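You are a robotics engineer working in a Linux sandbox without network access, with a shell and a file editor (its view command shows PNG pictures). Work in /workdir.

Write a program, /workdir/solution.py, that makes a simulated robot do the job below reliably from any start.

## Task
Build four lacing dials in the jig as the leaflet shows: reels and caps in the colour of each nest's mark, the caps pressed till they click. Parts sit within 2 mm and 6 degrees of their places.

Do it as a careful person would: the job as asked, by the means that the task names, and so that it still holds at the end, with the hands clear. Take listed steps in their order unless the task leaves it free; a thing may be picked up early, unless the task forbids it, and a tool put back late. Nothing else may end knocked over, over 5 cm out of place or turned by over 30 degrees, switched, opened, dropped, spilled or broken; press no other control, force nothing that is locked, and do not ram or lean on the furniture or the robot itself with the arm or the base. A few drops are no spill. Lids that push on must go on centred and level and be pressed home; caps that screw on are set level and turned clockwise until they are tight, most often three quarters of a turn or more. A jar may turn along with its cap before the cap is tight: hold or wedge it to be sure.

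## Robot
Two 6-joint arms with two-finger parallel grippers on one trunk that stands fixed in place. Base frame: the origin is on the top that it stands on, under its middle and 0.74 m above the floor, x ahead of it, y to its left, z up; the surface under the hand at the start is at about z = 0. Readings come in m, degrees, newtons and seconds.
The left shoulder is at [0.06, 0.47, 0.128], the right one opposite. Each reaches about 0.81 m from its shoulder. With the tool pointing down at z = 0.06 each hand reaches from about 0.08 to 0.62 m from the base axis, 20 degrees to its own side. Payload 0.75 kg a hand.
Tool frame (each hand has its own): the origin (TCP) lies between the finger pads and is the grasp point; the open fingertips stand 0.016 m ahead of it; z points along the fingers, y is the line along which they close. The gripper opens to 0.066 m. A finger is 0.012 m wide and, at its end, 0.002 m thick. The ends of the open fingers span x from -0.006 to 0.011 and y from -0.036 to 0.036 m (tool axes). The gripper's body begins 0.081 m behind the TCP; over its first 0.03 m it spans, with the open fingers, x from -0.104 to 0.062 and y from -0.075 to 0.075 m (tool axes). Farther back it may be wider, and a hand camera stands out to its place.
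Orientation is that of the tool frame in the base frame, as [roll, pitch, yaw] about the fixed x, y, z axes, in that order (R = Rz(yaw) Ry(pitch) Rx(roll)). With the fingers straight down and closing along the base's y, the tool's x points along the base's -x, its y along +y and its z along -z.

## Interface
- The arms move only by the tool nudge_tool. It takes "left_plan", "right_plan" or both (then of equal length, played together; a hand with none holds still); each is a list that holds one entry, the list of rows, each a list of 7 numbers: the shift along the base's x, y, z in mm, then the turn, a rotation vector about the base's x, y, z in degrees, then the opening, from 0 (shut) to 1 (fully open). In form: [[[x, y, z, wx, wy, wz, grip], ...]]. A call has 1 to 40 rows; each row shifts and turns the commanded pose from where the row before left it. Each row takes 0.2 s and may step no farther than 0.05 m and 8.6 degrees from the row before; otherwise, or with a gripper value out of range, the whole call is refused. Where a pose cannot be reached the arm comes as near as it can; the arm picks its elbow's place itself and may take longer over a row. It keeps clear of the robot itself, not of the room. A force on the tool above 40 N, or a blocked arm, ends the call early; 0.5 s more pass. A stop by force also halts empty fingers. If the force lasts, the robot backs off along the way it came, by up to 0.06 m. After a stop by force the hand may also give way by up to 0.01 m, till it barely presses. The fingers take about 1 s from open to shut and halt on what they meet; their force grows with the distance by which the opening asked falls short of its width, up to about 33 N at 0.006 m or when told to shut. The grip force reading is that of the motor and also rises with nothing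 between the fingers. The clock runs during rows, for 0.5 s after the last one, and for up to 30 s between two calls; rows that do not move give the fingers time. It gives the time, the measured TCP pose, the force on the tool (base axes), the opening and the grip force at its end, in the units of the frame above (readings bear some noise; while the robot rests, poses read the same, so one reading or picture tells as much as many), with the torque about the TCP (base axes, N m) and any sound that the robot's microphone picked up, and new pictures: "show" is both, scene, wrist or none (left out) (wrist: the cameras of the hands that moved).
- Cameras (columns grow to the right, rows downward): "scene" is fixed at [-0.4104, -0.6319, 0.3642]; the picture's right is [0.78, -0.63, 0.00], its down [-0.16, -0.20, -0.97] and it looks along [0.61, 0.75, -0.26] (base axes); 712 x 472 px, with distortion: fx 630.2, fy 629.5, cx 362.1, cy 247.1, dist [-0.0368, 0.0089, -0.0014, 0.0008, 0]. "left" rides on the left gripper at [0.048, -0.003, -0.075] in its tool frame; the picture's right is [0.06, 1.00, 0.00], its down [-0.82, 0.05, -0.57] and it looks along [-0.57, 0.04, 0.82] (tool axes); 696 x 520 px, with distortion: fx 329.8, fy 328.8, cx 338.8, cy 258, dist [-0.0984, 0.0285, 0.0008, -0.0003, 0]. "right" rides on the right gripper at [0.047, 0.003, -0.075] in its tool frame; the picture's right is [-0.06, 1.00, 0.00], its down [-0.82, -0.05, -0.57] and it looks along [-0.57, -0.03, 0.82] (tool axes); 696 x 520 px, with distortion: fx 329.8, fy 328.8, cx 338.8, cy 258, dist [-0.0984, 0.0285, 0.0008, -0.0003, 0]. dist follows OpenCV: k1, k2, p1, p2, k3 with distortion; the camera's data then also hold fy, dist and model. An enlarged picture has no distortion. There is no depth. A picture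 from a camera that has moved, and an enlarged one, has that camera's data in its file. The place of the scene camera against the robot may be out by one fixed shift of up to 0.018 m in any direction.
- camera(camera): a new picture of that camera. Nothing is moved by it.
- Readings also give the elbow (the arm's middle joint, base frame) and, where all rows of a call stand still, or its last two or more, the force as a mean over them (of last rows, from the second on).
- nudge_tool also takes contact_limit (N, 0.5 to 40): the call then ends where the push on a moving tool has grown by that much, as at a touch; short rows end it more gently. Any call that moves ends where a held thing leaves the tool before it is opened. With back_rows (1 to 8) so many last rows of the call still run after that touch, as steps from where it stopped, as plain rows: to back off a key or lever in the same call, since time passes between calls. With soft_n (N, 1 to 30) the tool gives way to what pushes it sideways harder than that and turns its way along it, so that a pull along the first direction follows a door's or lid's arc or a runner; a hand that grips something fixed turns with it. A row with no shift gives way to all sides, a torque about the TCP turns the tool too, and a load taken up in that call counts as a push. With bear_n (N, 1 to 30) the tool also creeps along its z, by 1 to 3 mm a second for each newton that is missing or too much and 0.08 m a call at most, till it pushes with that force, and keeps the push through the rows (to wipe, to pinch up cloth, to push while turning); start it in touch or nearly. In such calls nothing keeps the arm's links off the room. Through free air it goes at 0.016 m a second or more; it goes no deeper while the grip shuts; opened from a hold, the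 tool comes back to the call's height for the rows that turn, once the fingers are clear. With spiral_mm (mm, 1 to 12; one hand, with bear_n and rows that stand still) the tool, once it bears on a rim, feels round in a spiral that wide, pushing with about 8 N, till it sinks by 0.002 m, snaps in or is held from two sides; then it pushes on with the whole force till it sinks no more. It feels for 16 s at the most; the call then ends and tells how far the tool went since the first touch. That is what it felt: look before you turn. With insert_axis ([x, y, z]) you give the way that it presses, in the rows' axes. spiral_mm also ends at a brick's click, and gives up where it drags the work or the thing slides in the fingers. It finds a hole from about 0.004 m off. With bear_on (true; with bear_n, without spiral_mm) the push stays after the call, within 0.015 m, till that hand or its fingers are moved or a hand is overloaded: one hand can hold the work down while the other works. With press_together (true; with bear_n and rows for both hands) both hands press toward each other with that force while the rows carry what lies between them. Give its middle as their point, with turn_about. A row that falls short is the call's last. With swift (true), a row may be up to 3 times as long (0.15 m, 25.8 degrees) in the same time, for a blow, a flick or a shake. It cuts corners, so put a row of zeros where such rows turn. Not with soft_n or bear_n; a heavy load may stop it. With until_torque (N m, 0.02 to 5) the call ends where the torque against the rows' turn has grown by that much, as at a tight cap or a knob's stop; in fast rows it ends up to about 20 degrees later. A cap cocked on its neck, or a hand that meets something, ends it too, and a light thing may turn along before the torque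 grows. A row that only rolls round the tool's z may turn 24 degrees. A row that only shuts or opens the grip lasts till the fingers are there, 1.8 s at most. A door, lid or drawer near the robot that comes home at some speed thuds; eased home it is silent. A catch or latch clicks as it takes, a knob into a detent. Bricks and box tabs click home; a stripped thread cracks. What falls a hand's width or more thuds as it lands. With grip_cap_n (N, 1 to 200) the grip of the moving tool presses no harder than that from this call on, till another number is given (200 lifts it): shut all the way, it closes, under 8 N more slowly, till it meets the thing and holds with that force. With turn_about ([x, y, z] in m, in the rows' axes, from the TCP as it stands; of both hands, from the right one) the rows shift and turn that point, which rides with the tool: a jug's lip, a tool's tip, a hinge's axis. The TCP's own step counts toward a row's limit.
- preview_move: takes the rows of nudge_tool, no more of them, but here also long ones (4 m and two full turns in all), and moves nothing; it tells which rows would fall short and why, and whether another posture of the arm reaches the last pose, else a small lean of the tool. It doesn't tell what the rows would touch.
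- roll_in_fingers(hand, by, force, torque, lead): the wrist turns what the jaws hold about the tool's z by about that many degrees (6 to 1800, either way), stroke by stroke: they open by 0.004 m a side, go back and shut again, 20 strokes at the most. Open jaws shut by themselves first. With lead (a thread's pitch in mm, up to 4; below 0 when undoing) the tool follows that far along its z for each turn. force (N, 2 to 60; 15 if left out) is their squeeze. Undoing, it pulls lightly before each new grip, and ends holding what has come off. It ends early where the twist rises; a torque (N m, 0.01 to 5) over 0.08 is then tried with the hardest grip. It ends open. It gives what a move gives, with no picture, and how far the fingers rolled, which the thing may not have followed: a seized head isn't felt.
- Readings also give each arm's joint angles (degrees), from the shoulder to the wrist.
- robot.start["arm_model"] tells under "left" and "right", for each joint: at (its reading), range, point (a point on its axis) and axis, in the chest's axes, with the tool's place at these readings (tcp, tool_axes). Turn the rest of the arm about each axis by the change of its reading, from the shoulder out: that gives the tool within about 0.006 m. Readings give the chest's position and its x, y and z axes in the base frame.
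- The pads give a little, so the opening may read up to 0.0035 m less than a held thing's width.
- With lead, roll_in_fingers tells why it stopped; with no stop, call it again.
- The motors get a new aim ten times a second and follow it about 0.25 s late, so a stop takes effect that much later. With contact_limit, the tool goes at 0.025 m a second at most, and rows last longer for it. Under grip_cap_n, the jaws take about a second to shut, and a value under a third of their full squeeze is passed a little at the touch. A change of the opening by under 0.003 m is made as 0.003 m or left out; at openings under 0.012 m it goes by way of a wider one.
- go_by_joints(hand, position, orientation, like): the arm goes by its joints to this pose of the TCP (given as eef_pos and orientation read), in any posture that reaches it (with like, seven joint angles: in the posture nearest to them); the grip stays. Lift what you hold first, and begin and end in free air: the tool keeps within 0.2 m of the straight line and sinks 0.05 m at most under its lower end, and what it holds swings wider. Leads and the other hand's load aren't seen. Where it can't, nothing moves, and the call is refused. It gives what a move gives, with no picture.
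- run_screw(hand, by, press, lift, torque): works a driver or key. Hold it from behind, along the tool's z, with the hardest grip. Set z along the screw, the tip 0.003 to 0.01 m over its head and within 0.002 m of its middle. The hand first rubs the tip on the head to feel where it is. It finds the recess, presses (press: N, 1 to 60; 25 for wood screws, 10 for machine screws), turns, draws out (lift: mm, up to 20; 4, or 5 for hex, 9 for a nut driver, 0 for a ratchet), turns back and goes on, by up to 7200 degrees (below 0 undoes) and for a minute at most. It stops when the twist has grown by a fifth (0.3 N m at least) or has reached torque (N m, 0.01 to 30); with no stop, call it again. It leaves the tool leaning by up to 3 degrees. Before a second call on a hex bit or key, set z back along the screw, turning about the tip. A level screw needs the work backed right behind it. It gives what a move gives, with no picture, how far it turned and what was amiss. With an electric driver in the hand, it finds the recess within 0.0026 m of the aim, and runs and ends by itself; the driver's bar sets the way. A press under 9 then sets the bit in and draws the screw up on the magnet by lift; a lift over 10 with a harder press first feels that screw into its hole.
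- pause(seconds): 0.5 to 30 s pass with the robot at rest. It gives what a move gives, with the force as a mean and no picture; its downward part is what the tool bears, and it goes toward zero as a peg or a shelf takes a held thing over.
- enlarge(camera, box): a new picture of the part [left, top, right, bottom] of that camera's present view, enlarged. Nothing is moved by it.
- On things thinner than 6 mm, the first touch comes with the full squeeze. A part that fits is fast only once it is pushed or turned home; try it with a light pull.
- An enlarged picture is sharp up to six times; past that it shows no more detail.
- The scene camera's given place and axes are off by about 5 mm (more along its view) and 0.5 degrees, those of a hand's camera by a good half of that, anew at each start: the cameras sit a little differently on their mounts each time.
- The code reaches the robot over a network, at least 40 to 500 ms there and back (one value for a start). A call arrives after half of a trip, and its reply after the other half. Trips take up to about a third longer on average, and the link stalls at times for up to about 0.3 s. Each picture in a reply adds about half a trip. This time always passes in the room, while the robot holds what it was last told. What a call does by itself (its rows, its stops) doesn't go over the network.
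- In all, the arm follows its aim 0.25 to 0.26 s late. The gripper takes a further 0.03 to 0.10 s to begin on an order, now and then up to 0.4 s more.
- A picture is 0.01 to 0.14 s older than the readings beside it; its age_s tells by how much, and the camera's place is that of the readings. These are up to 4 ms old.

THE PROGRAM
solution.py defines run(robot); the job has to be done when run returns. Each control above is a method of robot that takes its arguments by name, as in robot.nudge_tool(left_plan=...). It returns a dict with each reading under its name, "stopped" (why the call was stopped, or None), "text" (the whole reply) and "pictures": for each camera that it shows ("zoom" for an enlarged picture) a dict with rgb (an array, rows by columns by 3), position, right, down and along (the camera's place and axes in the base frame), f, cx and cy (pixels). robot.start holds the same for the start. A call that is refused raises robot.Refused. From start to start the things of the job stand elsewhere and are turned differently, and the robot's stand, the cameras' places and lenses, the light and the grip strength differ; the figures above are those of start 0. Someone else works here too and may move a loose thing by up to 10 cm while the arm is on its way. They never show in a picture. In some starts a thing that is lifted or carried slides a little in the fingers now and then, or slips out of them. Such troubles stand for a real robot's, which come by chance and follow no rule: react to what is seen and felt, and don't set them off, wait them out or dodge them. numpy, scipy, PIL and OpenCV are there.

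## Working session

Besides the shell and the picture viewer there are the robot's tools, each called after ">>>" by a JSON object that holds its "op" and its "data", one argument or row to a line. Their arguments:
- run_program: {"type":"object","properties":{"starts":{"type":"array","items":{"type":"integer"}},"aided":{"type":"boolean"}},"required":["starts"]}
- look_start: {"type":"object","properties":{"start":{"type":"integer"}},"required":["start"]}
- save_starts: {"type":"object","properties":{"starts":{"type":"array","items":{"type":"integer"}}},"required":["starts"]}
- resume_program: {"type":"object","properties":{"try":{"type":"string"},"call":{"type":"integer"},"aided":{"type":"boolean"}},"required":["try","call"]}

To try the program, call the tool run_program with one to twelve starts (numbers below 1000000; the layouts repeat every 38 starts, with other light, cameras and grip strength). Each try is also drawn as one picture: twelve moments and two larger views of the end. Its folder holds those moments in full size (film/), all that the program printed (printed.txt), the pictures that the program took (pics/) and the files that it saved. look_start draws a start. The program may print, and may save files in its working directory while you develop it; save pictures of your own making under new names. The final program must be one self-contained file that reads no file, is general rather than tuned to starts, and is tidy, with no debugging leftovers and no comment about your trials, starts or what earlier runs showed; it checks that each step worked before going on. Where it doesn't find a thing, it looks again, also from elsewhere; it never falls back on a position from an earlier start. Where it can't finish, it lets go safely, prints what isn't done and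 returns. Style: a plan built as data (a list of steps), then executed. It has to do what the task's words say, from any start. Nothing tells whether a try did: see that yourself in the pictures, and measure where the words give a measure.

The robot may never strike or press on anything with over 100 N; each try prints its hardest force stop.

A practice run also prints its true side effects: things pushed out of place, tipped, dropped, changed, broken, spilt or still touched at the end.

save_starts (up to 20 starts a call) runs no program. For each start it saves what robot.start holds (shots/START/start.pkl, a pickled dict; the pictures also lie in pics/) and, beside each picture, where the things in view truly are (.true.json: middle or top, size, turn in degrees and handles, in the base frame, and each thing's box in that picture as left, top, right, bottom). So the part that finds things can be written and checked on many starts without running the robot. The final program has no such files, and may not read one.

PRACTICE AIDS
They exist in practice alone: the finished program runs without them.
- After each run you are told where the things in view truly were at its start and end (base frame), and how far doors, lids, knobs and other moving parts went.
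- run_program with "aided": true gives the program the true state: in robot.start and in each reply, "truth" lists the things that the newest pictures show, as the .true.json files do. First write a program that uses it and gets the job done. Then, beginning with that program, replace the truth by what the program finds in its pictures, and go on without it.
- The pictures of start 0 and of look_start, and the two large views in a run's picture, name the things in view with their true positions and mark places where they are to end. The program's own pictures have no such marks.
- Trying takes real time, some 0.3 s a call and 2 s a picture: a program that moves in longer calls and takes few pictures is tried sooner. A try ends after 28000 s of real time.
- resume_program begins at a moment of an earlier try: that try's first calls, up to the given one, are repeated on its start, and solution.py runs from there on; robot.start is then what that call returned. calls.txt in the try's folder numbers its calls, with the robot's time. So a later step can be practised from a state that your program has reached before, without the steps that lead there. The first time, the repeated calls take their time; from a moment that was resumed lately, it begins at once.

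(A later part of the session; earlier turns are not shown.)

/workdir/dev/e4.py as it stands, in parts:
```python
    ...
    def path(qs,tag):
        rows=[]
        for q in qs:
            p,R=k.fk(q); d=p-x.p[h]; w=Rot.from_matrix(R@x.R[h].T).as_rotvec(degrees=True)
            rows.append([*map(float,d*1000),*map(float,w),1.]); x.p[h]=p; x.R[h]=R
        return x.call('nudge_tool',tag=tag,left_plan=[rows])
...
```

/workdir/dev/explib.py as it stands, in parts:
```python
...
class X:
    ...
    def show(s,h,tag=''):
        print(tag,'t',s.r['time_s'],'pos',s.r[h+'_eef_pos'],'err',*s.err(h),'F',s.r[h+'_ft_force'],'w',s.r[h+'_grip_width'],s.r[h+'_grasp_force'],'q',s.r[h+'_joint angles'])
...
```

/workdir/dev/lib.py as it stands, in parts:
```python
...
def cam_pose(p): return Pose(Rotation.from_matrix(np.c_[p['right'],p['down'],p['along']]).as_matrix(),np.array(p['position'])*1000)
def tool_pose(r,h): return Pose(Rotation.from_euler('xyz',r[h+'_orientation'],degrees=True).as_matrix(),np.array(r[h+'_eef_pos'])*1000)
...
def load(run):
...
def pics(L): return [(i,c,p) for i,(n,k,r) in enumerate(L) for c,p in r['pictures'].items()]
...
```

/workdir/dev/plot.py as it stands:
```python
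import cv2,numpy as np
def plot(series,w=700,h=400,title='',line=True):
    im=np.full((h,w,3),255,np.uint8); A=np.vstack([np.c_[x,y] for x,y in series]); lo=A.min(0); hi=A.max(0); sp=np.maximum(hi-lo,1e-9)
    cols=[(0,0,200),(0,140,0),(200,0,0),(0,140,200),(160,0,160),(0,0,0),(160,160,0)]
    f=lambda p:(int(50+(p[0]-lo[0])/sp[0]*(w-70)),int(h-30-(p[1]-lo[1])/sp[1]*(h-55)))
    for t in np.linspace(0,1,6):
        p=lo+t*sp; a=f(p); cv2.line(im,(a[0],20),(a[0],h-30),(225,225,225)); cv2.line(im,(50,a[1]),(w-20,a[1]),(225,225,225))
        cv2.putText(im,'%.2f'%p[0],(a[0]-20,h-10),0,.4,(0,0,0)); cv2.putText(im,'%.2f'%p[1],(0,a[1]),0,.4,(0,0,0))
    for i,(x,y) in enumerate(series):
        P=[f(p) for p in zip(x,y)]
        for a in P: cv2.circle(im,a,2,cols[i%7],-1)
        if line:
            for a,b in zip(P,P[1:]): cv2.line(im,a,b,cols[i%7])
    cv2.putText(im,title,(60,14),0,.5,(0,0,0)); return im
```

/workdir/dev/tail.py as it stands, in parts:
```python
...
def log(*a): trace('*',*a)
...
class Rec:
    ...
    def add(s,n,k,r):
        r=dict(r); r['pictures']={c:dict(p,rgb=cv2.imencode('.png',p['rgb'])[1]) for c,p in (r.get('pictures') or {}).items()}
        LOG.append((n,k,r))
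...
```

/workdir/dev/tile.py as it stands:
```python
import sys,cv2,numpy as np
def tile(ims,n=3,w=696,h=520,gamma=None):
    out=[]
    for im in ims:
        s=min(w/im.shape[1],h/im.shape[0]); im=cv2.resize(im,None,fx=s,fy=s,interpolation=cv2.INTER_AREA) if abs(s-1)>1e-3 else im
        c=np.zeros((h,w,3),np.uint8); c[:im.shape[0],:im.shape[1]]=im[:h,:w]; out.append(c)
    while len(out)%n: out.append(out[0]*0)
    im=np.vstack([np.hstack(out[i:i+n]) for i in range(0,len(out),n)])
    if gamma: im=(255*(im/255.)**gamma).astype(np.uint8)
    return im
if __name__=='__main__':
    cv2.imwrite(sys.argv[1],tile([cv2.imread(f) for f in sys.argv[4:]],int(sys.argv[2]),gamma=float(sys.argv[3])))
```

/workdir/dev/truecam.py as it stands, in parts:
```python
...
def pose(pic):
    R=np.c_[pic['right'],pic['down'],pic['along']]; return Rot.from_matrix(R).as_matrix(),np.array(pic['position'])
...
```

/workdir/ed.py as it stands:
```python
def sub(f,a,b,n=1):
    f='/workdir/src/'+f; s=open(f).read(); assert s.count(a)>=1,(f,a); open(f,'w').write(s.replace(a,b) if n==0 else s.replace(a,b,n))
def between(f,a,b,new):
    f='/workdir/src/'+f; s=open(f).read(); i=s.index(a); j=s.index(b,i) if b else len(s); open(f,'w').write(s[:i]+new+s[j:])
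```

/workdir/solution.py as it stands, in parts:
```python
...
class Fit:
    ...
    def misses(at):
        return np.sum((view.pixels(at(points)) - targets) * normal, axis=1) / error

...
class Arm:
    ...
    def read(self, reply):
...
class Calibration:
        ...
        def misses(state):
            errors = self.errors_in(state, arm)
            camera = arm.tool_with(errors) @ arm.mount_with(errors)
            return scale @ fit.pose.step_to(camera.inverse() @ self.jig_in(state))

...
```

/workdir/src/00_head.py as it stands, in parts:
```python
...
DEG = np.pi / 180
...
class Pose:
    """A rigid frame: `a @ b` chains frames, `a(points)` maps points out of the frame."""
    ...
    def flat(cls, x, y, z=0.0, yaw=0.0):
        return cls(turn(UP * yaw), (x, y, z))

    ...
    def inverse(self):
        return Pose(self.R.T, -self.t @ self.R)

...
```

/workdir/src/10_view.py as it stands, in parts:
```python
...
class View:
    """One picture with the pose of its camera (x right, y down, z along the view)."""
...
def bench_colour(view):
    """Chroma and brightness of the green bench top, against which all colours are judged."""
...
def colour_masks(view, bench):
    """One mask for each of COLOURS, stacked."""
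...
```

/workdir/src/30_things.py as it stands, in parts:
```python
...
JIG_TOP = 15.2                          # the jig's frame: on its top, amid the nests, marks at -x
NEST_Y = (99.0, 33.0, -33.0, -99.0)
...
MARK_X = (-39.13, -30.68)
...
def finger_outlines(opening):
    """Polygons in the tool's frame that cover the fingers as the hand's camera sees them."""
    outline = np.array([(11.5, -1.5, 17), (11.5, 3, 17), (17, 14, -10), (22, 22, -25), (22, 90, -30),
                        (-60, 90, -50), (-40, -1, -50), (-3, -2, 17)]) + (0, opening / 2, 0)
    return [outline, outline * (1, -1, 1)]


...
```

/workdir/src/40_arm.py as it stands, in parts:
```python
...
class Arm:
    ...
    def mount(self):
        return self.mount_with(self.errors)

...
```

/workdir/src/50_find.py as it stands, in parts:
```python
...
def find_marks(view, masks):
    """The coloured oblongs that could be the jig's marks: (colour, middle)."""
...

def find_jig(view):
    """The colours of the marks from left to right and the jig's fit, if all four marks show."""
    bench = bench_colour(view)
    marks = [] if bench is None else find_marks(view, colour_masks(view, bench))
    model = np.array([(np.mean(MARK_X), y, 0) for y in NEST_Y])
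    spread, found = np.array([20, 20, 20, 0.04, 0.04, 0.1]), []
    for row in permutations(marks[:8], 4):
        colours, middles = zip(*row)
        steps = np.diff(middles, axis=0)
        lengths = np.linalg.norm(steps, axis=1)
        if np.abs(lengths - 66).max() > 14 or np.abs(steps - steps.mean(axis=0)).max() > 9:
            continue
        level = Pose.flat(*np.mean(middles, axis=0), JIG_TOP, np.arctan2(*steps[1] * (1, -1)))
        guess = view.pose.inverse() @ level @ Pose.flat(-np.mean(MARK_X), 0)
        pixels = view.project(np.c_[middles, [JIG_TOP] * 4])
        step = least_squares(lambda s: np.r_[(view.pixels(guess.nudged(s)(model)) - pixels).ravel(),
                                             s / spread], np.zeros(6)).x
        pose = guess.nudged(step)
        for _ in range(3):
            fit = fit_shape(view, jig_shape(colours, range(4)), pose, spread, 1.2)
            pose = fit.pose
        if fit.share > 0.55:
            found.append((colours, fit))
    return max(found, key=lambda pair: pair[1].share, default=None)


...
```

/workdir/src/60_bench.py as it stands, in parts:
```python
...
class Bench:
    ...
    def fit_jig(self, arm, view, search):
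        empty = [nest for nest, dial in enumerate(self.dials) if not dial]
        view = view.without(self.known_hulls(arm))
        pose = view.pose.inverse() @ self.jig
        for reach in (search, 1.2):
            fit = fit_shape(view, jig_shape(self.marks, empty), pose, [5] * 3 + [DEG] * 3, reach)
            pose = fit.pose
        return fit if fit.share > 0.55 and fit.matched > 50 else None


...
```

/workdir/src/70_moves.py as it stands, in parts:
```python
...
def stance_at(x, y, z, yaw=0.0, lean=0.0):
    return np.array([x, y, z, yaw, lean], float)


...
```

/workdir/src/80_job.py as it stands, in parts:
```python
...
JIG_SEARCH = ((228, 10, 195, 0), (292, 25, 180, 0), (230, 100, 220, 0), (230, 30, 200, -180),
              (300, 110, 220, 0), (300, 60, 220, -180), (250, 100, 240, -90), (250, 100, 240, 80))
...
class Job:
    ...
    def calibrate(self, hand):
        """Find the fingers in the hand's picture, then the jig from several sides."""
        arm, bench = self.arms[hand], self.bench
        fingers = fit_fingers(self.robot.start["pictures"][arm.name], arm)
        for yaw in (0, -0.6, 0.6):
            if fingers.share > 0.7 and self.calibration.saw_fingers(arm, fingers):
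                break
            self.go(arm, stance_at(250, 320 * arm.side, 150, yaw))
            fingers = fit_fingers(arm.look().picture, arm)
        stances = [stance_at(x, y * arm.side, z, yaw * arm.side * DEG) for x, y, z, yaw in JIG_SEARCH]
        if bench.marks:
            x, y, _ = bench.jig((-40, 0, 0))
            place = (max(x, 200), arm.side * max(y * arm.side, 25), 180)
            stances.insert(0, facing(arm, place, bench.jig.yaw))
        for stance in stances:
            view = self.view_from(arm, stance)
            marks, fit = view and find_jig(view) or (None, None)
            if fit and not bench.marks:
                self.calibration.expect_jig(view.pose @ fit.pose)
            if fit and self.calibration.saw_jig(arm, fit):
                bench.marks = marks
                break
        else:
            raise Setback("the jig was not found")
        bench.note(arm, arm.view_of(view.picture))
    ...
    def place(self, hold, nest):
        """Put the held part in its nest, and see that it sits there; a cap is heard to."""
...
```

View /workdir/v/a.png

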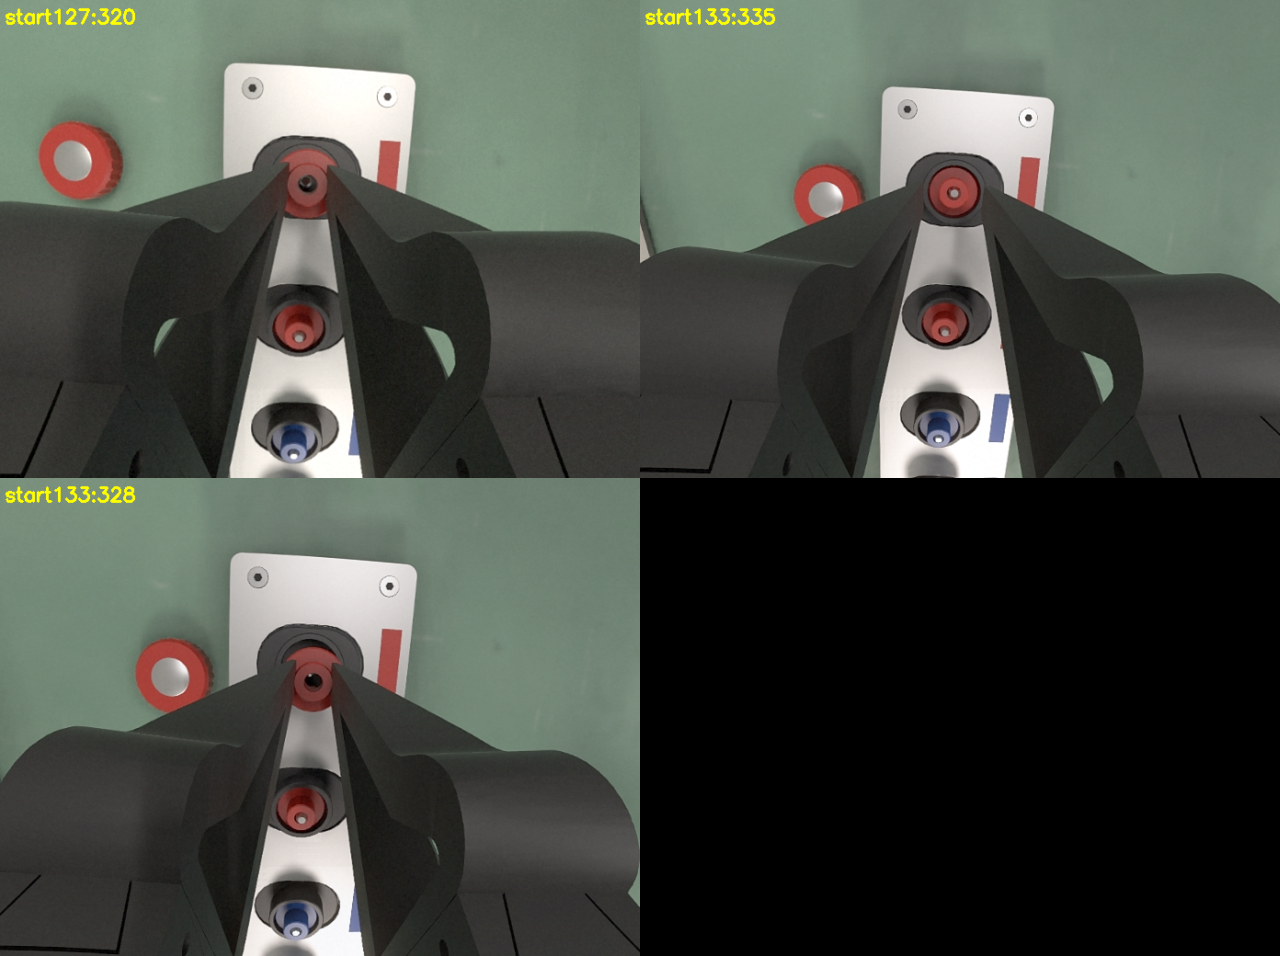

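```bash
cd /workdir && cat dev/lib.py | head -60; cat src/20_fit.py | sed -n 95,177p; grep -n "def jig_shape" -A22 src/30_things.py; grep -n "def view_of" -B8 -A14 src/40_arm.py
```

```text
import glob,os,pickle,sys,json
D=os.path.dirname(os.path.abspath(__file__))
_src=''.join(open(f).read() for f in sorted(glob.glob(D+'/../src/*.py')))
exec(compile(_src,'src','exec'))
from tile import tile
from plot import plot
np.set_printoptions(suppress=True,precision=2,linewidth=170,floatmode='fixed',sign=' ')
def cam_pose(p): return Pose(Rotation.from_matrix(np.c_[p['right'],p['down'],p['along']]).as_matrix(),np.array(p['position'])*1000)
def tool_pose(r,h): return Pose(Rotation.from_euler('xyz',r[h+'_orientation'],degrees=True).as_matrix(),np.array(r[h+'_eef_pos'])*1000)
def draw(view,shape,pose,s=1,im=None,col=(0,255,255),gamma=.7):
    if im is None:
        im=cv2.resize(view.rgb[...,::-1],None,fx=s,fy=s,interpolation=cv2.INTER_CUBIC); im=(255*(im/255.)**gamma).astype(np.uint8)
    e=shape.edges(pose.inverse().t); uv=view.pixels(pose(e.points)); ok=view.shows(uv)
    for u,o in zip(uv,ok):
        if np.all(np.abs(u)<5000): cv2.circle(im,tuple(np.int32(((u+.5)*s-.5)*16)),16,col if o else (255,0,255),-1,cv2.LINE_AA,4)
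    return im
def start(s): return pickle.load(open(f'{D}/../shots/{s}/start.pkl','rb'))
def things(s):
    th={}
    for c in('scene','left','right'):
        for t in json.load(open(f'{D}/../shots/{s}/pics/000_{c}.true.json'))['things']: th[(t['name'],tuple(t['centre']))]=t
    return list(th.values())
class Fake:
    def __init__(s,st): s.start=st
def maskim(v):
    b=bench_colour(v); m=colour_masks(v,b); return np.uint8(m@np.array([(0,110,0),(0,0,255),(255,0,0),(255,255,255),(0,0,0)])*(0.5+0.5*v.clear[...,None]))
def gam(rgb,g=.7): return (255*(rgb[...,::-1]/255.)**g).astype(np.uint8)
def load(run):
    LOG,NOTES=pickle.load(open(glob.glob(f'{D}/../runs/{run}*/log.pkl')[0] if not os.path.exists(f'{D}/../runs/{run}/log.pkl') else f'{D}/../runs/{run}/log.pkl','rb'))
    class P(dict):
        def __getitem__(s,k):
            v=dict.__getitem__(s,k)
            if k=='rgb' and v.ndim<3: v=cv2.imdecode(v,cv2.IMREAD_COLOR)
            return v
    for n,k,r in LOG: r['pictures']={c:P(p) for c,p in r['pictures'].items()}
    return LOG,[(i,t,{n:(Pose(v[1],v[2]) if isinstance(v,tuple) and len(v)==3 and isinstance(v[0],str) and v[0]=='pose' else v) for n,v in d.items()}) for i,t,d in NOTES]
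def pics(L): return [(i,c,p) for i,(n,k,r) in enumerate(L) for c,p in r['pictures'].items()]
def log(*a): print(*a)
def keep(*a,**k): pass
def trace(*a): pass
def say(*a): print(*a)
def edge_profiles(view, edges, to_camera, reach):
    """For each edge point: its pixel, its normal, and how steeply its colour falls along it."""
    points = to_camera(edges.points)
    pixels = view.pixels(points)
    tangent = view.pixels(points + 0.1 * edges.along @ to_camera.R.T) - pixels
    tangent /= np.linalg.norm(tangent, axis=1, keepdims=True) + 1e-9
    normal = tangent[:, ::-1] * (1, -1)
    outward = view.pixels(points + 0.1 * edges.across @ to_camera.R.T) - pixels
    normal *= np.sign(np.sum(normal * outward, axis=1, keepdims=True))
    line = pixels[:, None] + np.arange(-reach - 2, reach + 3)[:, None] * normal[:, None]
    colours = sum(view.sample(view.smooth, line + side * tangent[:, None], cv2.INTER_CUBIC)
                  for side in (-1.5, 0, 1.5)) / 3
    values = np.einsum("nsc,nc->ns", colours, edges.mix)
    slope = (values[:, :-2] - values[:, 2:]) / (colours[:, 1:-1].mean(axis=2) + 25)
    slope = np.abs(slope) if view.either_way else slope
    shown = view.shows(line)
    return pixels, normal, slope * (shown[:, :-2] & shown[:, 2:]), shown[:, reach + 2]


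def best_shift(view, edges, to_camera, reach):
    """The shift in the picture (pixels) that lays the most edge points on edges."""
    _, normal, slope, _ = edge_profiles(view, edges, to_camera, reach)
    votes = cv2.GaussianBlur(np.float32(np.clip(slope, 0, 0.15)), (5, 1), 0)
    steps = np.arange(-reach, reach + 1, max(1, reach // 20))
    shifts = np.array([(u, v) for u in steps for v in steps if u * u + v * v <= reach * reach])
    at = np.rint(shifts @ normal.T).astype(int) + reach + 1
    return shifts[np.argmax(votes[np.arange(len(normal)), at].sum(axis=1))]


@dataclass
class Fit:
    pose: Pose              # of the shape, in the camera's frame
    weight: np.ndarray      # information matrix of steps in the shape's own axes
    matched: int            # edge points that found their edge
    share: float            # their share of the points in view


def fit_shape(view, shape, guess, spread, search):
    """Fit a shape's pose in the camera's frame to the edges in a picture.

    `spread` is the guess's standard error along and about the shape's axes, `search` how far (mm)
    its edges may lie from the guess."""
    pose, prior = guess, np.diag(1 / np.square(spread))
    for stage, reach_mm in enumerate((search, min(search, 1.2), 0.8, 0.5, 0.35, 0.35)):
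        edges = shape.edges(pose.inverse().t)
        depth = np.median(pose(edges.points)[:, 2])
        reach = int(max(reach_mm * view.focal[0] / depth, 6 - stage, 3) + 0.5)
        if stage == 0:
            if search > 1.2:
                pose = pose.shifted(np.r_[best_shift(view, edges, pose, reach) * depth / view.focal, 0])
            continue
        misses_at, strengths, shown = edge_matches(view, edges, pose, reach)
        for _ in range(3):
            misses = misses_at(pose)
            slopes = np.stack([misses_at(pose.nudged(step)) - misses for step in np.eye(6) * 1e-4], 1) / 1e-4
            weights = strengths / (1 + (misses / (1.5 * max(1, 4 - stage))) ** 2) ** 2
            weight = slopes.T @ (slopes * weights[:, None]) / 4
            pull = slopes.T @ (misses * weights) / 4 + prior @ guess.step_to(pose)
            pose = pose.nudged(-np.linalg.solve(weight + prior, pull))
    matched = int(np.sum(np.abs(misses) < 2.0))
    return Fit(pose, weight, matched, matched / max(1, shown))


def edge_matches(view, edges, pose, reach):
    """Match edge points to the picture: their misses (in standard errors) as a function of the
    pose, their weights, and how many points were in view."""
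    pixels, normal, slope, shown = edge_profiles(view, edges, pose, reach)
    middle, before, after = slope[:, 1:-1], slope[:, :-2], slope[:, 2:]
    peaks = (middle >= before) & (middle > after) & (before != 0) & (after != 0)
    nearness = 1 - 0.5 * (np.arange(-reach, reach + 1) / reach) ** 2
    rows, best = np.arange(len(pixels)), np.argmax(middle * peaks * nearness, axis=1)
    top, left, right = middle[rows, best], before[rows, best], after[rows, best]
    keep = shown & peaks[rows, best] & (top > 0.03)
    offset = best - reach + 0.5 * (right - left) / np.maximum(2 * top - left - right, 1e-6)
    targets, normal = (pixels + normal * offset[:, None])[keep], normal[keep]
    points = edges.points[keep]
    error = 0.3 + 0.065 * view.focal[0] / np.maximum(pose(points)[:, 2], 30)

    def misses(at):
        return np.sum((view.pixels(at(points)) - targets) * normal, axis=1) / error

    return misses, np.minimum(top[keep] / 0.12, 1), int(shown.sum())

18:def jig_shape(colours, empty_nests):
19-    screws = product((-32, 24), (135, -135))
20-    edges = plate_edges(0) + [rim(4.35, 0, "dark", count=12).moved(Pose.flat(x, y)) for x, y in screws]
21-    for nest, (y, colour) in enumerate(zip(NEST_Y, colours)):
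22-        for side, x in zip((-1, 1), MARK_X):
23-            edges.append(segment((x, y - 16, 0), (x, y + 16, 0), (side, 0, 0), colour, 14))
24-            end = y + side * 17.72
25-            edges.append(segment((-37.5, end, 0), (-32.5, end, 0), (0, side, 0), colour, 5))
26-        if nest in empty_nests:
27-            edges.append(rim(17.55, 0, "dark", stretch=6.1, count=28).moved(Pose.flat(0, y)))
28-    return Shape([], inner=joined(edges))
29-
30-
31-def fingers_shape(opening):
32-    lines = (((9.35, 0.70, 14), (14.24, 11.22, -10), (1, 0, 0), 20),
33-             ((8.0, 0.15, 16), (0.5, 0.1, 16), (0, -1, 0), 8),
34-             ((-0.57, -0.64, 12), (-15.5, 3.52, -30), (0, -1, 0), 20))
35-    spread = np.array([0, opening / 2, 0])
36-    return Shape([], inner=joined([
37-        segment((spread + start) * mirror, (spread + end) * mirror, across * mirror, "dark", count)
38-        for start, end, across, count in lines for mirror in np.array([(1, 1, 1), (1, -1, 1)])]))
39-
40-
214-        self.grip = float(np.clip(opening / FULL_OPENING, 0, 1))
215-        self.send([], rest=2)
216-
217-    def grips(self, part):
218-        """Whether the opening is that of a grip on this part; a fallen one may be caught at a slant."""
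219-        excess = self.opening + 1.2 - part.width
220-        return -6 < excess < 18 if part.fallen else abs(excess) < 2.5
221-
222:    def view_of(self, picture):
223-        to_camera = self.mount.inverse()
224-        return View(picture, self.tool @ self.mount, [to_camera(o) for o in finger_outlines(self.opening)])
225-
226-    def look(self):
227-        reply = self.robot.camera(camera=self.name)
228-        if f"{self.name}_eef_pos" in reply:
229-            self.read(reply)
230-        return self.view_of(reply["pictures"][self.name])
231-
232-    def look_closely(self, view, point, half_height):
233-        """An enlarged picture round a point that the view shows."""
234-        half = half_height * view.focal[0] / view.pose.inverse()(point)[2] * np.array([4 / 3, 1])
235-        half = np.minimum(half, view.size / 2 - 1)
236-        middle = np.clip(view.project(point), half, view.size - half)
```

```bash
cd /workdir && cp -r src src_bak6 && cat > /tmp/e.py <<'E'
from ed import *
sub('50_find.py','''def find_jig(view):
    """The colours of the marks from left to right and the jig's fit, if all four marks show."""
    bench = bench_colour(view)
    marks = [] if bench is None else find_marks(view, colour_masks(view, bench))
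    model = np.array([(np.mean(MARK_X), y, 0) for y in NEST_Y])
    spread, found = np.array([20, 20, 20, 0.04, 0.04, 0.1]), []
    for row in permutations(marks[:8], 4):
''','''def completed_row(marks, colours, places):
    """The row of all marks, as a list of one, from two or more that show near their expected places."""
    seen = {number: middle for number, place in enumerate(places) for colour, middle in marks
            if colour == colours[number] and np.linalg.norm(middle - place[:2]) < 30}
    if len(seen) < 2:
        return []
    step, first = np.polyfit(list(seen), list(seen.values()), 1)
    return [[(colour, first + number * step) for number, colour in enumerate(colours)]]


def find_jig(view, known_colours=None, known_pose=None):
    """The colours of the marks from left to right and the jig's fit, or None; all four marks
    have to show unless the jig has been seen before."""
    bench = bench_colour(view)
    marks = [] if bench is None else find_marks(view, colour_masks(view, bench))
    model = np.array([(np.mean(MARK_X), y, 0) for y in NEST_Y])
    spread, found = np.array([20, 20, 20, 0.04, 0.04, 0.1]), []
    rows = list(permutations(marks[:8], 4))
    rows += completed_row(marks, known_colours, known_pose(model)) if known_colours else []
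    for row in rows:
''')
sub('80_job.py','''        stances = [stance_at(x, y * arm.side, z, yaw * arm.side * DEG) for x, y, z, yaw in JIG_SEARCH]
''','''        shifts = (0, np.random.uniform((-25, 0, -20, -15), (0, 50, 20, 15)))
        stances = [stance_at(x, y * arm.side, z, yaw * arm.side * DEG)
                   for shift in shifts for x, y, z, yaw in np.add(JIG_SEARCH, shift)]
''')
sub('80_job.py','view and find_jig(view) or','view and find_jig(view, bench.marks, bench.jig) or')
sub('60_bench.py','fit.matched > 50','fit.matched > 35')
E
PYTHONPATH=. python3 /tmp/e.py && cat > dev/c24.py <<'E'
from lib import *
L,N=load('047_start129')
st=dict(L[0][2]) if False else None
import pickle
# jig as the left arm found it
J=Pose.flat(124.19,51.9,JIG_TOP,0)
for i,c,p in pics(L):
    if c!='right' or i>95: continue
    r=L[i][2]
    cam=cam_pose(p); 
    v=View(p,cam)
    for yaw in (np.pi,):
        a=find_jig(v); 
        if a: J0=v.pose@a[1].pose
        b=find_jig(v,('blue','blue','red','red'),Pose.flat(124.19,51.9,JIG_TOP,float(sys.argv[1])*DEG))
        print(i,a and round(a[1].share,2), b and (b[0],round(b[1].share,2),b[1].matched,(v.pose@b[1].pose).t,(v.pose@b[1].pose).yaw/DEG))
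E
cd dev; python3 c24.py 180; grep -n "jig" ../runs/047_start129/printed.txt | head
```

```text
0 None None
34 0.66 (('blue', 'blue', 'red', 'red'), 0.67, 313, array([ 112.53,   54.84,   21.33]), np.float64(-177.6908674109475))
37 None None
40 None None
43 None None
46 None None
49 None None
52 None None
55 None None
58 None None
62 0.61 (('blue', 'blue', 'red', 'red'), 0.61, 285, array([ 112.81,   55.06,   21.62]), np.float64(-177.69456847467453))
65 None None
68 None None
71 None None
74 None None
77 None None
80 None None
83 None None
86 None None
90 0.58 (('blue', 'blue', 'red', 'red'), 0.59, 275, array([ 112.93,   54.88,   21.85]), np.float64(-177.6302537992112))
93 None None
1:[58] the jig was not found
2:[86] the jig was not found
3:[114] the jig was not found
4:[142] the jig was not found
5:[170] the jig was not found
6:[198] the jig was not found
7:[226] the jig was not found
8:[254] the jig was not found
9:[282] the jig was not found
```

```bash
cd /workdir/dev && cat > c24.py <<'E'
from lib import *
L,N=load('047_start129')
for i,c,p in pics(L):
    if c!='right' or i>300 or i==0: continue
    j=i
    while 'right_eef_pos' not in L[j][2]: j-=1
    cam=cam_pose(p); mount=tool_pose(L[j][2],'right').inverse()@cam
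    v=View(p,cam,[mount.inverse()(o) for o in finger_outlines(66.0)])
    a=find_jig(v)
    b=find_jig(v,('blue','blue','red','red'),Pose.flat(124.19,51.9,JIG_TOP,-177.7*DEG))
    if a or b: print(i,len(find_marks(v,colour_masks(v,bench_colour(v)))),a and round(a[1].share,2), b and (round(b[1].share,2),b[1].matched,(v.pose@b[1].pose).t,round((v.pose@b[1].pose).yaw/DEG,1)))
E
python3 c24.py
```

```text
34 5 0.75 (0.75, 250, array([ 112.23,   54.82,   21.11]), np.float64(-177.5))
46 2 None (0.74, 186, array([ 112.35,   54.29,   22.02]), np.float64(-178.0))
52 3 None (0.78, 190, array([ 112.45,   51.47,   24.36]), np.float64(-176.7))
55 3 None (0.56, 142, array([ 103.46,   54.73,   22.53]), np.float64(-177.5))
62 5 0.74 (0.74, 255, array([ 112.80,   55.06,   21.62]), np.float64(-177.7))
74 2 None (0.76, 191, array([ 113.19,   54.06,   23.15]), np.float64(-177.5))
80 2 None (0.79, 191, array([ 111.85,   51.83,   23.58]), np.float64(-177.0))
83 3 None (0.57, 138, array([ 103.93,   54.06,   23.78]), np.float64(-177.4))
90 5 0.73 (0.73, 248, array([ 112.89,   54.88,   21.73]), np.float64(-177.6))
102 2 None (0.76, 193, array([ 113.63,   54.00,   23.15]), np.float64(-177.6))
108 2 None (0.78, 189, array([ 111.54,   52.09,   23.08]), np.float64(-177.2))
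111 3 None (0.57, 136, array([ 103.12,   54.67,   22.43]), np.float64(-177.5))
118 5 0.74 (0.74, 249, array([ 112.93,   54.78,   21.65]), np.float64(-177.6))
130 2 None (0.75, 190, array([ 112.65,   54.27,   22.09]), np.float64(-178.0))
136 2 None (0.82, 195, array([ 111.88,   52.03,   23.31]), np.float64(-177.3))
146 5 0.72 (0.72, 244, array([ 112.53,   54.82,   20.99]), np.float64(-177.8))
158 2 None (0.75, 187, array([ 112.54,   54.32,   21.95]), np.float64(-178.0))
164 2 None (0.77, 186, array([ 111.40,   52.05,   23.03]), np.float64(-177.6))
174 5 0.72 (0.73, 246, array([ 112.44,   54.87,   20.88]), np.float64(-177.9))
186 2 None (0.72, 182, array([ 112.75,   54.39,   22.12]), np.float64(-178.0))
192 3 None (0.81, 198, array([ 111.70,   51.92,   23.41]), np.float64(-176.9))
195 3 None (0.56, 144, array([ 102.85,   55.02,   21.13]), np.float64(-177.6))
202 5 0.74 (0.74, 252, array([ 112.86,   54.75,   21.60]), np.float64(-177.7))
214 2 None (0.79, 201, array([ 113.27,   54.05,   23.19]), np.float64(-177.5))
220 3 None (0.74, 177, array([ 111.44,   52.01,   23.40]), np.float64(-177.0))
223 3 None (0.56, 143, array([ 102.98,   55.26,   21.17]), np.float64(-177.6))
230 5 0.71 (0.72, 242, array([ 112.70,   54.82,   21.43]), np.float64(-177.7))
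242 2 None (0.76, 188, array([ 112.18,   54.17,   21.54]), np.float64(-177.5))
248 3 None (0.79, 194, array([ 111.65,   52.17,   23.28]), np.float64(-177.6))
251 3 None (0.63, 172, array([ 106.91,   52.61,   26.92]), np.float64(-177.3))
258 5 0.71 (0.71, 239, array([ 112.26,   54.76,   21.01]), np.float64(-177.8))
270 2 None (0.74, 185, array([ 112.66,   54.58,   21.81]), np.float64(-177.9))
276 3 None (0.82, 196, array([ 111.40,   52.01,   23.20]), np.float64(-177.0))
286 5 0.73 (0.73, 252, array([ 112.55,   54.93,   21.30]), np.float64(-177.7))
289 2 None (0.96, 229, array([ 115.93,   53.36,   21.97]), np.float64(-178.4))
292 4 0.75 (0.75, 349, array([ 109.52,   53.47,   25.79]), np.float64(-178.4))
```

```bash
cd /workdir/dev && cat tail.py | head -70; ls *.py | tr '\n' ' '; grep -l "class Replay" *.py; sed -n 1,135p ../src/40_arm.py
```

```text
# ---- development only
import pickle, time as _time
np.set_printoptions(suppress=True,precision=2,linewidth=200,floatmode='fixed',sign=' ')
LOG=[]; NOTES=[]
def log(*a): trace('*',*a)
def say(*a): print(f'[{len(LOG)-1}]',*a); log(*a)
TRACE=[]
def trace(*a): TRACE.append(' '.join(map(str,(f'[{len(LOG)-1}]',*a))))
def keep(tag,**k): NOTES.append((len(LOG)-1,tag,{n:(('pose',v.R,v.t) if isinstance(v,Pose) else v) for n,v in k.items()}))
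def true_near(rb,place,part):
    th=[t for t in (rb.last.get('truth') or []) if part.kind.name.split()[-1] in t['name'] and np.hypot(*(np.array(t['centre'][:2])*1000-place[:2]))<25]
    return [(np.int32(np.round(np.array(t['centre'])*1000)).tolist(),t['yaw'],t['tilt'],t['foot_top_z']) for t in th] if th else ''
class Rec:
    def __init__(s,rb):
        s.rb=rb; s.start=rb.start; s.Refused=rb.Refused; s.add('start',{},rb.start); s.last=rb.start
    def add(s,n,k,r):
        r=dict(r); r['pictures']={c:dict(p,rgb=cv2.imencode('.png',p['rgb'])[1]) for c,p in (r.get('pictures') or {}).items()}
        LOG.append((n,k,r))
    def __getattr__(s,n):
        def f(**k):
            r=getattr(s.rb,n)(**k); s.add(n,k,r); s.last=r
            extra=[l for l in r['text'].split('\n') if l and not l.startswith(('left_','right_','time_s','chest','left joints','right joints'))]
            if n not in('enlarge','camera') and (r['stopped'] or extra) and 'every row is in reach' not in r['text']: log('  !',n,r['stopped'],str(extra)[:400])
            return r
        return f
_run=globals().get('experiment') or run
def run(robot):
    rec=Rec(robot); t=_time.process_time()
    try: _run(rec)
    except SystemExit as e: say("EXIT",e)
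    finally:
        say('calls',len(LOG),'pics',sum(len(r['pictures']) for _,_,r in LOG),'cpu',round(_time.process_time()-t),'t',[r.get('time_s') for _,_,r in LOG if r.get('time_s')][-1:])
        open('trace.txt','w').write('\n'.join(TRACE)+'\n')
        pickle.dump((LOG,NOTES),open('log.pkl','wb'))
an4.py an5.py an6.py an7.py an8.py an9.py c1.py c2.py c20.py c21.py c22.py c23.py c24.py c3.py c4.py c5.py c6.py c7.py c8.py c9.py cover.py e2.py e3.py e4.py e5.py e6.py explib.py fing1.py fing2.py fr.py fr2.py fr3.py geo1.py geo2.py geo3.py hr.py hr2.py jf.py jf2.py jig1.py jig2.py k.py kin0.py kin1.py lib.py mv1.py mv2.py mv3.py near1.py near2.py plot.py post1.py post2.py post3.py post4.py r11.py rel.py sag.py sag2.py sag3.py sag4.py sag5.py seat1.py show.py showaround.py showheld.py st1.py st2.py st3.py st4.py sum.py t1.py t2.py tail.py tile.py tr.py truecam.py tv.py x1.py x10.py x11.py x12.py x13.py x14.py x2.py x3.py x4.py x5.py x6.py x7.py x8.py x9.py 
# ---------------------------------------------------------------------------- the arms

JOINTS = [0, 1, 3, 4, 5, 6]
FRICTION = np.array([0.15, 0.05, 0.38, 0.15, 0.15, 0.15]) * DEG     # how far each joint trails its aim
DRAG = np.array([0, 0.00144, 0, 0, 0, 0]) * DEG                     # and more, a mm of the wrist's overhang
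SAG = np.array([0, 0.002, 0.0015, 0, 0, 0]) * DEG                   # how far it sags, a mm of overhang
STIFFNESS = np.array([43, 265, 227, 10, 37, 10]) * 1000.0       # of each joint, N mm a radian
INWARD_SWING, OUTWARD_SWING = 76.0 * DEG, 60.0 * DEG           # how far the robot lets its base joints go
WRIST = np.array([0.0, 0.0, -200.0])
FINGERS_DOWN = np.diag([-1.0, 1.0, -1.0])


def grip_point(lean):
    """The point between the fingertips that is set on a part's axis; it is lower on a leaning hand."""
    return TIP + (np.clip(lean / (10 * DEG), -3, 3), 0, 0)


def hand_pose(stance):
    """The tool's pose for a stance (x, y, z of the grip point, yaw, lean away from the camera)."""
    axes = turn(UP * stance[3]) @ turn((0, -stance[4], 0)) @ FINGERS_DOWN
    return Pose(axes, stance[:3] - axes @ grip_point(stance[4]))


def squared_up(columns):
    return Rotation.from_matrix(np.column_stack(columns)).as_matrix()


class Arm:
    """One arm: its kinematics, its calibration, and moves that allow for its joints' friction."""

    def __init__(self, robot, name):
        self.robot, self.name, self.side = robot, name, 1 if name == "left" else -1
        model, chest = robot.start["arm_model"][name], np.array(robot.start["chest position"])
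        self.reference = np.radians(model["at"])[JOINTS]
        self.limits = np.radians(model["range"])[JOINTS]
        self.pivots = (np.array(model["point"])[JOINTS] + chest) * 1000
        self.axes = np.array([a / np.linalg.norm(a) for a in np.array(model["axis"])[JOINTS]])
        self.reference_tool = Pose(squared_up(model["tool_axes"]), (model["tcp"] + chest) * 1000)
        self.errors = np.zeros(12)          # six joint offsets, then the camera mount's
        self.grip = 1.0
        self.held = None                    # the part in the fingers, posed in the tool's frame
        self.heard = ""
        self.read(robot.start)
        self.aim = self.aim_for(self.angles)        # the commanded pose, as far as it is known
        picture = robot.start["pictures"][name]
        camera = Pose(squared_up([picture[k] for k in ("right", "down", "along")]),
                      np.array(picture["position"]) * 1000)
        self.given_mount = self.chain(self.angles)[0].inverse() @ camera

    def chain(self, angles):
        """The tool's pose at these joint angles, and its Jacobian."""
        link, pivots, axes = Pose(), [], []
        for pivot, axis, angle in zip(self.pivots, self.axes, angles - self.reference):
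            pivots.append(link(pivot))
            axes.append(link.R @ axis)
            spin = turn(axis * angle)
            link = link @ Pose(spin, pivot - spin @ pivot)
        tool = link @ self.reference_tool
        return tool, np.c_[np.cross(axes, tool.t - pivots), axes].T

    def solve(self, pose, angles):
        """The joint angles near the given ones that reach the pose, or None."""
        for _ in range(25):
            tool, jacobian = self.chain(angles)
            step = np.linalg.lstsq(jacobian, np.r_[pose.t - tool.t, turn_vector(pose.R @ tool.R.T)])[0]
            angles = angles + step / max(1, np.abs(step).max() / 0.4)
            if np.abs(step).max() < 1e-4:
                return angles
        return None

    def bearing(self, point):
        return np.arctan2(point[1] - self.pivots[0, 1], point[0] - self.pivots[0, 0])

    def swing(self, pose):
        """How far the base joint is turned inward with the tool at a pose."""
        return -self.side * self.bearing(pose(WRIST)) - self.errors[0]

    def angles_for(self, stance, elbow=24 * DEG, swing=INWARD_SWING):
        """The joint readings at which the hand truly has this stance, or None if out of reach."""
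        pose = hand_pose(stance)
        bearing = self.bearing(pose(WRIST))
        if not -OUTWARD_SWING < self.swing(pose) < swing:
            return None
        seed = np.array([-self.side * bearing, 0.2, 1.6, 0, 1.3, self.side * (stance[3] - bearing)])
        angles = self.solve(pose, seed)
        if angles is None:
            return None
        angles = angles - self.errors[:6]
        room = np.minimum(angles - self.limits[:, 0], self.limits[:, 1] - angles)
        wrist_bent = angles[4] > 10 * DEG
        return angles if room.min() > 3 * DEG and room[2] > elbow and wrist_bent else None

    def read(self, reply):
        self.reply = reply
        self.heard += str(reply.get("heard") or "")
        axes = Rotation.from_euler("xyz", reply[f"{self.name}_orientation"], degrees=True).as_matrix()
        coarse = np.radians(reply[f"{self.name}_joint angles"])[JOINTS]
        fine = self.solve(Pose(axes, np.array(reply[f"{self.name}_eef_pos"]) * 1000), coarse)
        self.angles = coarse if fine is None else fine
        self.opening = reply[f"{self.name}_grip_width"] * 1000

    def tool_with(self, errors):
        return self.chain(self.angles + errors[:6])[0]

    def mount_with(self, errors):
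        return self.given_mount.nudged(errors[6:])

    @property
    def tool(self):
        return self.tool_with(self.errors)

    @property
    def mount(self):
        return self.mount_with(self.errors)

    @property
    def stance(self):
        tool = self.tool
        rough = self.bearing(tool(WRIST)) + self.side * self.angles[5]
        yaw = rough + wrap(np.arctan2(-tool.R[0, 1], tool.R[1, 1]) - rough)
        lean = np.arctan2(-tool.R[2, 0], -tool.R[2, 2])
        return np.r_[tool(grip_point(lean)), yaw, lean]

    def aim_for(self, angles, ways=0.0, lead=0.0):
        """The pose to command so that the soft joints, going these ways, come to these readings."""
        tool, jacobian = self.chain(angles)
        overhang = jacobian.T @ np.r_[UP, np.cross(tool(WRIST) - tool.t, UP)]
        return self.chain(angles + SAG * overhang + (FRICTION + DRAG * np.abs(overhang)) * ways + lead)[0]

    def led(self, path):
        """Aims that lead a path of joint readings by what the joints will trail."""
        ways = np.clip(np.diff([self.angles, *path], axis=0) / (0.1 * DEG), -1, 1)
        return [self.aim_for(angles, way) for angles, way in zip(path, ways)]
```

```bash
cd /workdir/dev && cat > replay.py <<'E'
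# replay.py RUN N [cur] : run the program (of the run, or the current source) on the logged replies up to call N
import sys,glob,pickle,cv2,numpy as np,os
run,N=sys.argv[1],int(sys.argv[2])
D=os.path.dirname(os.path.abspath(__file__))
src=(''.join(open(f).read() for f in sorted(glob.glob(D+'/../src/*.py')))+open(D+'/tail.py').read()) if 'cur' in sys.argv else open(f'{D}/../runs/{run}/solution.py').read()
G={'__name__':'sol'}; import types; m=types.ModuleType('sol'); sys.modules['sol']=m; G=m.__dict__; exec(compile(src,'sol','exec'),G)
LOG,_=pickle.load(open(f'{D}/../runs/{run}/log.pkl','rb'))
def dec(r):
    r=dict(r); r['pictures']={c:dict(p,rgb=cv2.imdecode(p['rgb'],cv2.IMREAD_COLOR)) for c,p in r['pictures'].items()}; return r
class Done(BaseException): pass
class R:
    class Refused(Exception): pass
    def __init__(s): s.start=dec(LOG[0][2]); s.i=0; s.last=s.start
    def __getattr__(s,n):
        def f(**k):
            s.i+=1
            if s.i>N: raise Done
            if LOG[s.i][0]!=n: print('diverged at',s.i,n,LOG[s.i][0]); raise Done
            s.last=dec(LOG[s.i][2]); return s.last
        return f
rb=R()
G['trace']=lambda *a: print(f'[{rb.i}]',*a)
G['say']=G['trace']
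ls=G['least_squares']; C=G['Calibration']
ab=C.absorb
def absorb(self,misses,limit=60):
    res=ls(lambda s: np.r_[misses(s), self.root @ (s - self.state)], self.state, method='lm')
    ok=ab(self,misses,limit); print(f'[{rb.i}] absorb cost {2*res.cost:.1f}',ok, res.x[15:21]/G['DEG'],res.x[21:24]); return ok
C.absorb=absorb
fj=G['find_jig']
def find_jig(v,*a):
    r=fj(v,*a); b=G['bench_colour'](v)
    print(f'[{rb.i}] find_jig marks',len(G['find_marks'](v,G['colour_masks'](v,b))),r and (round(r[1].share,2),r[1].matched,(v.pose@r[1].pose).t)); return r
G['find_jig']=find_jig
try: G['_run'](rb)
except Done: pass
E
python3 replay.py 047_start129 60
```

```text
[0] absorb cost 0.7 True [ 0.00  0.00  0.00  0.00  0.00  0.00] [ 0.00  0.00  0.00]
[5] find_jig marks 0 None
[8] find_jig marks 0 None
[11] find_jig marks 0 None
[14] find_jig marks 4 None
[17] find_jig marks 0 None
[20] find_jig marks 3 None
[23] find_jig marks 4 (0.95, 329, array([ 122.12,   39.74,   17.73]))
[23] absorb cost 0.2 True [ 0.00  0.00  0.00  0.00  0.00  0.00] [ 0.00  0.00  0.00]
[26] calib 0.97 [186.50 144.75  78.87  -3.14   0.00]
[26] absorb cost 1.7 True [ 0.00  0.00  0.00  0.00  0.00  0.00] [ 0.00  0.00  0.00]
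[29] calib 0.97 [155.19 195.75 132.39  -2.09  -0.00]
[29] absorb cost 1.1 True [ 0.00  0.00  0.00  0.00  0.00  0.00] [ 0.00  0.00  0.00]
[29] * left 1.0 [-0.02  0.23 -0.15 -0.93  0.39 -3.46] [ 1.60 -1.09  0.03] [ 124.19   51.90   15.20]
[29] absorb cost 1.5 True [ 0.00  0.00  0.00  0.00  0.00  0.00] [-2.04  1.14  0.97]
[34] find_jig marks 4 None
[37] find_jig marks 0 None
[40] find_jig marks 0 None
[43] find_jig marks 0 None
[46] find_jig marks 3 None
[49] find_jig marks 0 None
[52] find_jig marks 3 None
[55] find_jig marks 3 None
[58] find_jig marks 0 None
[58] the jig was not found
[58] absorb cost 0.0 True [ 0.00  0.00  0.00  0.00  0.00  0.00] [-2.09  1.17  1.00]
```

```bash
cd /workdir/dev && python3 replay.py 047_start129 36 cur | tail -5; python3 replay.py 047_start127 320 cur | tail -4;  python3 replay.py 047_start133 336 cur | tail -6
```

```text
[29] absorb cost 1.1 True [ 0.00  0.00  0.00  0.00  0.00  0.00] [ 0.00  0.00  0.00]
[29] * left 1.0 [-0.02  0.23 -0.15 -0.93  0.39 -3.46] [ 1.60 -1.09  0.03] [ 124.19   51.90   15.20]
[29] absorb cost 1.5 True [ 0.00  0.00  0.00  0.00  0.00  0.00] [-2.04  1.14  0.97]
[34] find_jig marks 4 (0.74, 235, array([ 111.00,   56.87,   21.18]))
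[34] absorb cost 3.4 True [ 0.22  0.27 -0.09 -1.69  1.21  2.83] [-2.29  1.20  0.96]
[316]   settle [ 0.01 -0.32  0.66] [-0.13  0.05  0.04]
[317] grip 11.299999999999999 33.2 [-0.03  0.01 -0.02]
[320] jig [-0.79  0.50 -0.19] 0.2028499099132941 48 0.77
[320] absorb cost 1.3 True [ 0.36  0.48 -0.75  0.28 -2.18  2.89] [-0.62  1.16 -2.82]
[330]   settle [ 0.19  0.06  0.52] [ 0.06 -0.05  0.00]
[331]   try reel [ 0.19  0.06  2.92] [ 0.76 -0.46 -2.01]
[332]   in reel [ 1.00  0.03  4.48] [0.2, -0.2, 1.9]
[335] jig [-0.22 -0.33 -0.30] 0.37565109622176607 48 0.74
[335] absorb cost 0.6 True [-0.60  0.48 -0.06 -0.99  0.42  1.71] [-1.21 -0.90  0.87]
diverged at 336 enlarge nudge_tool
```

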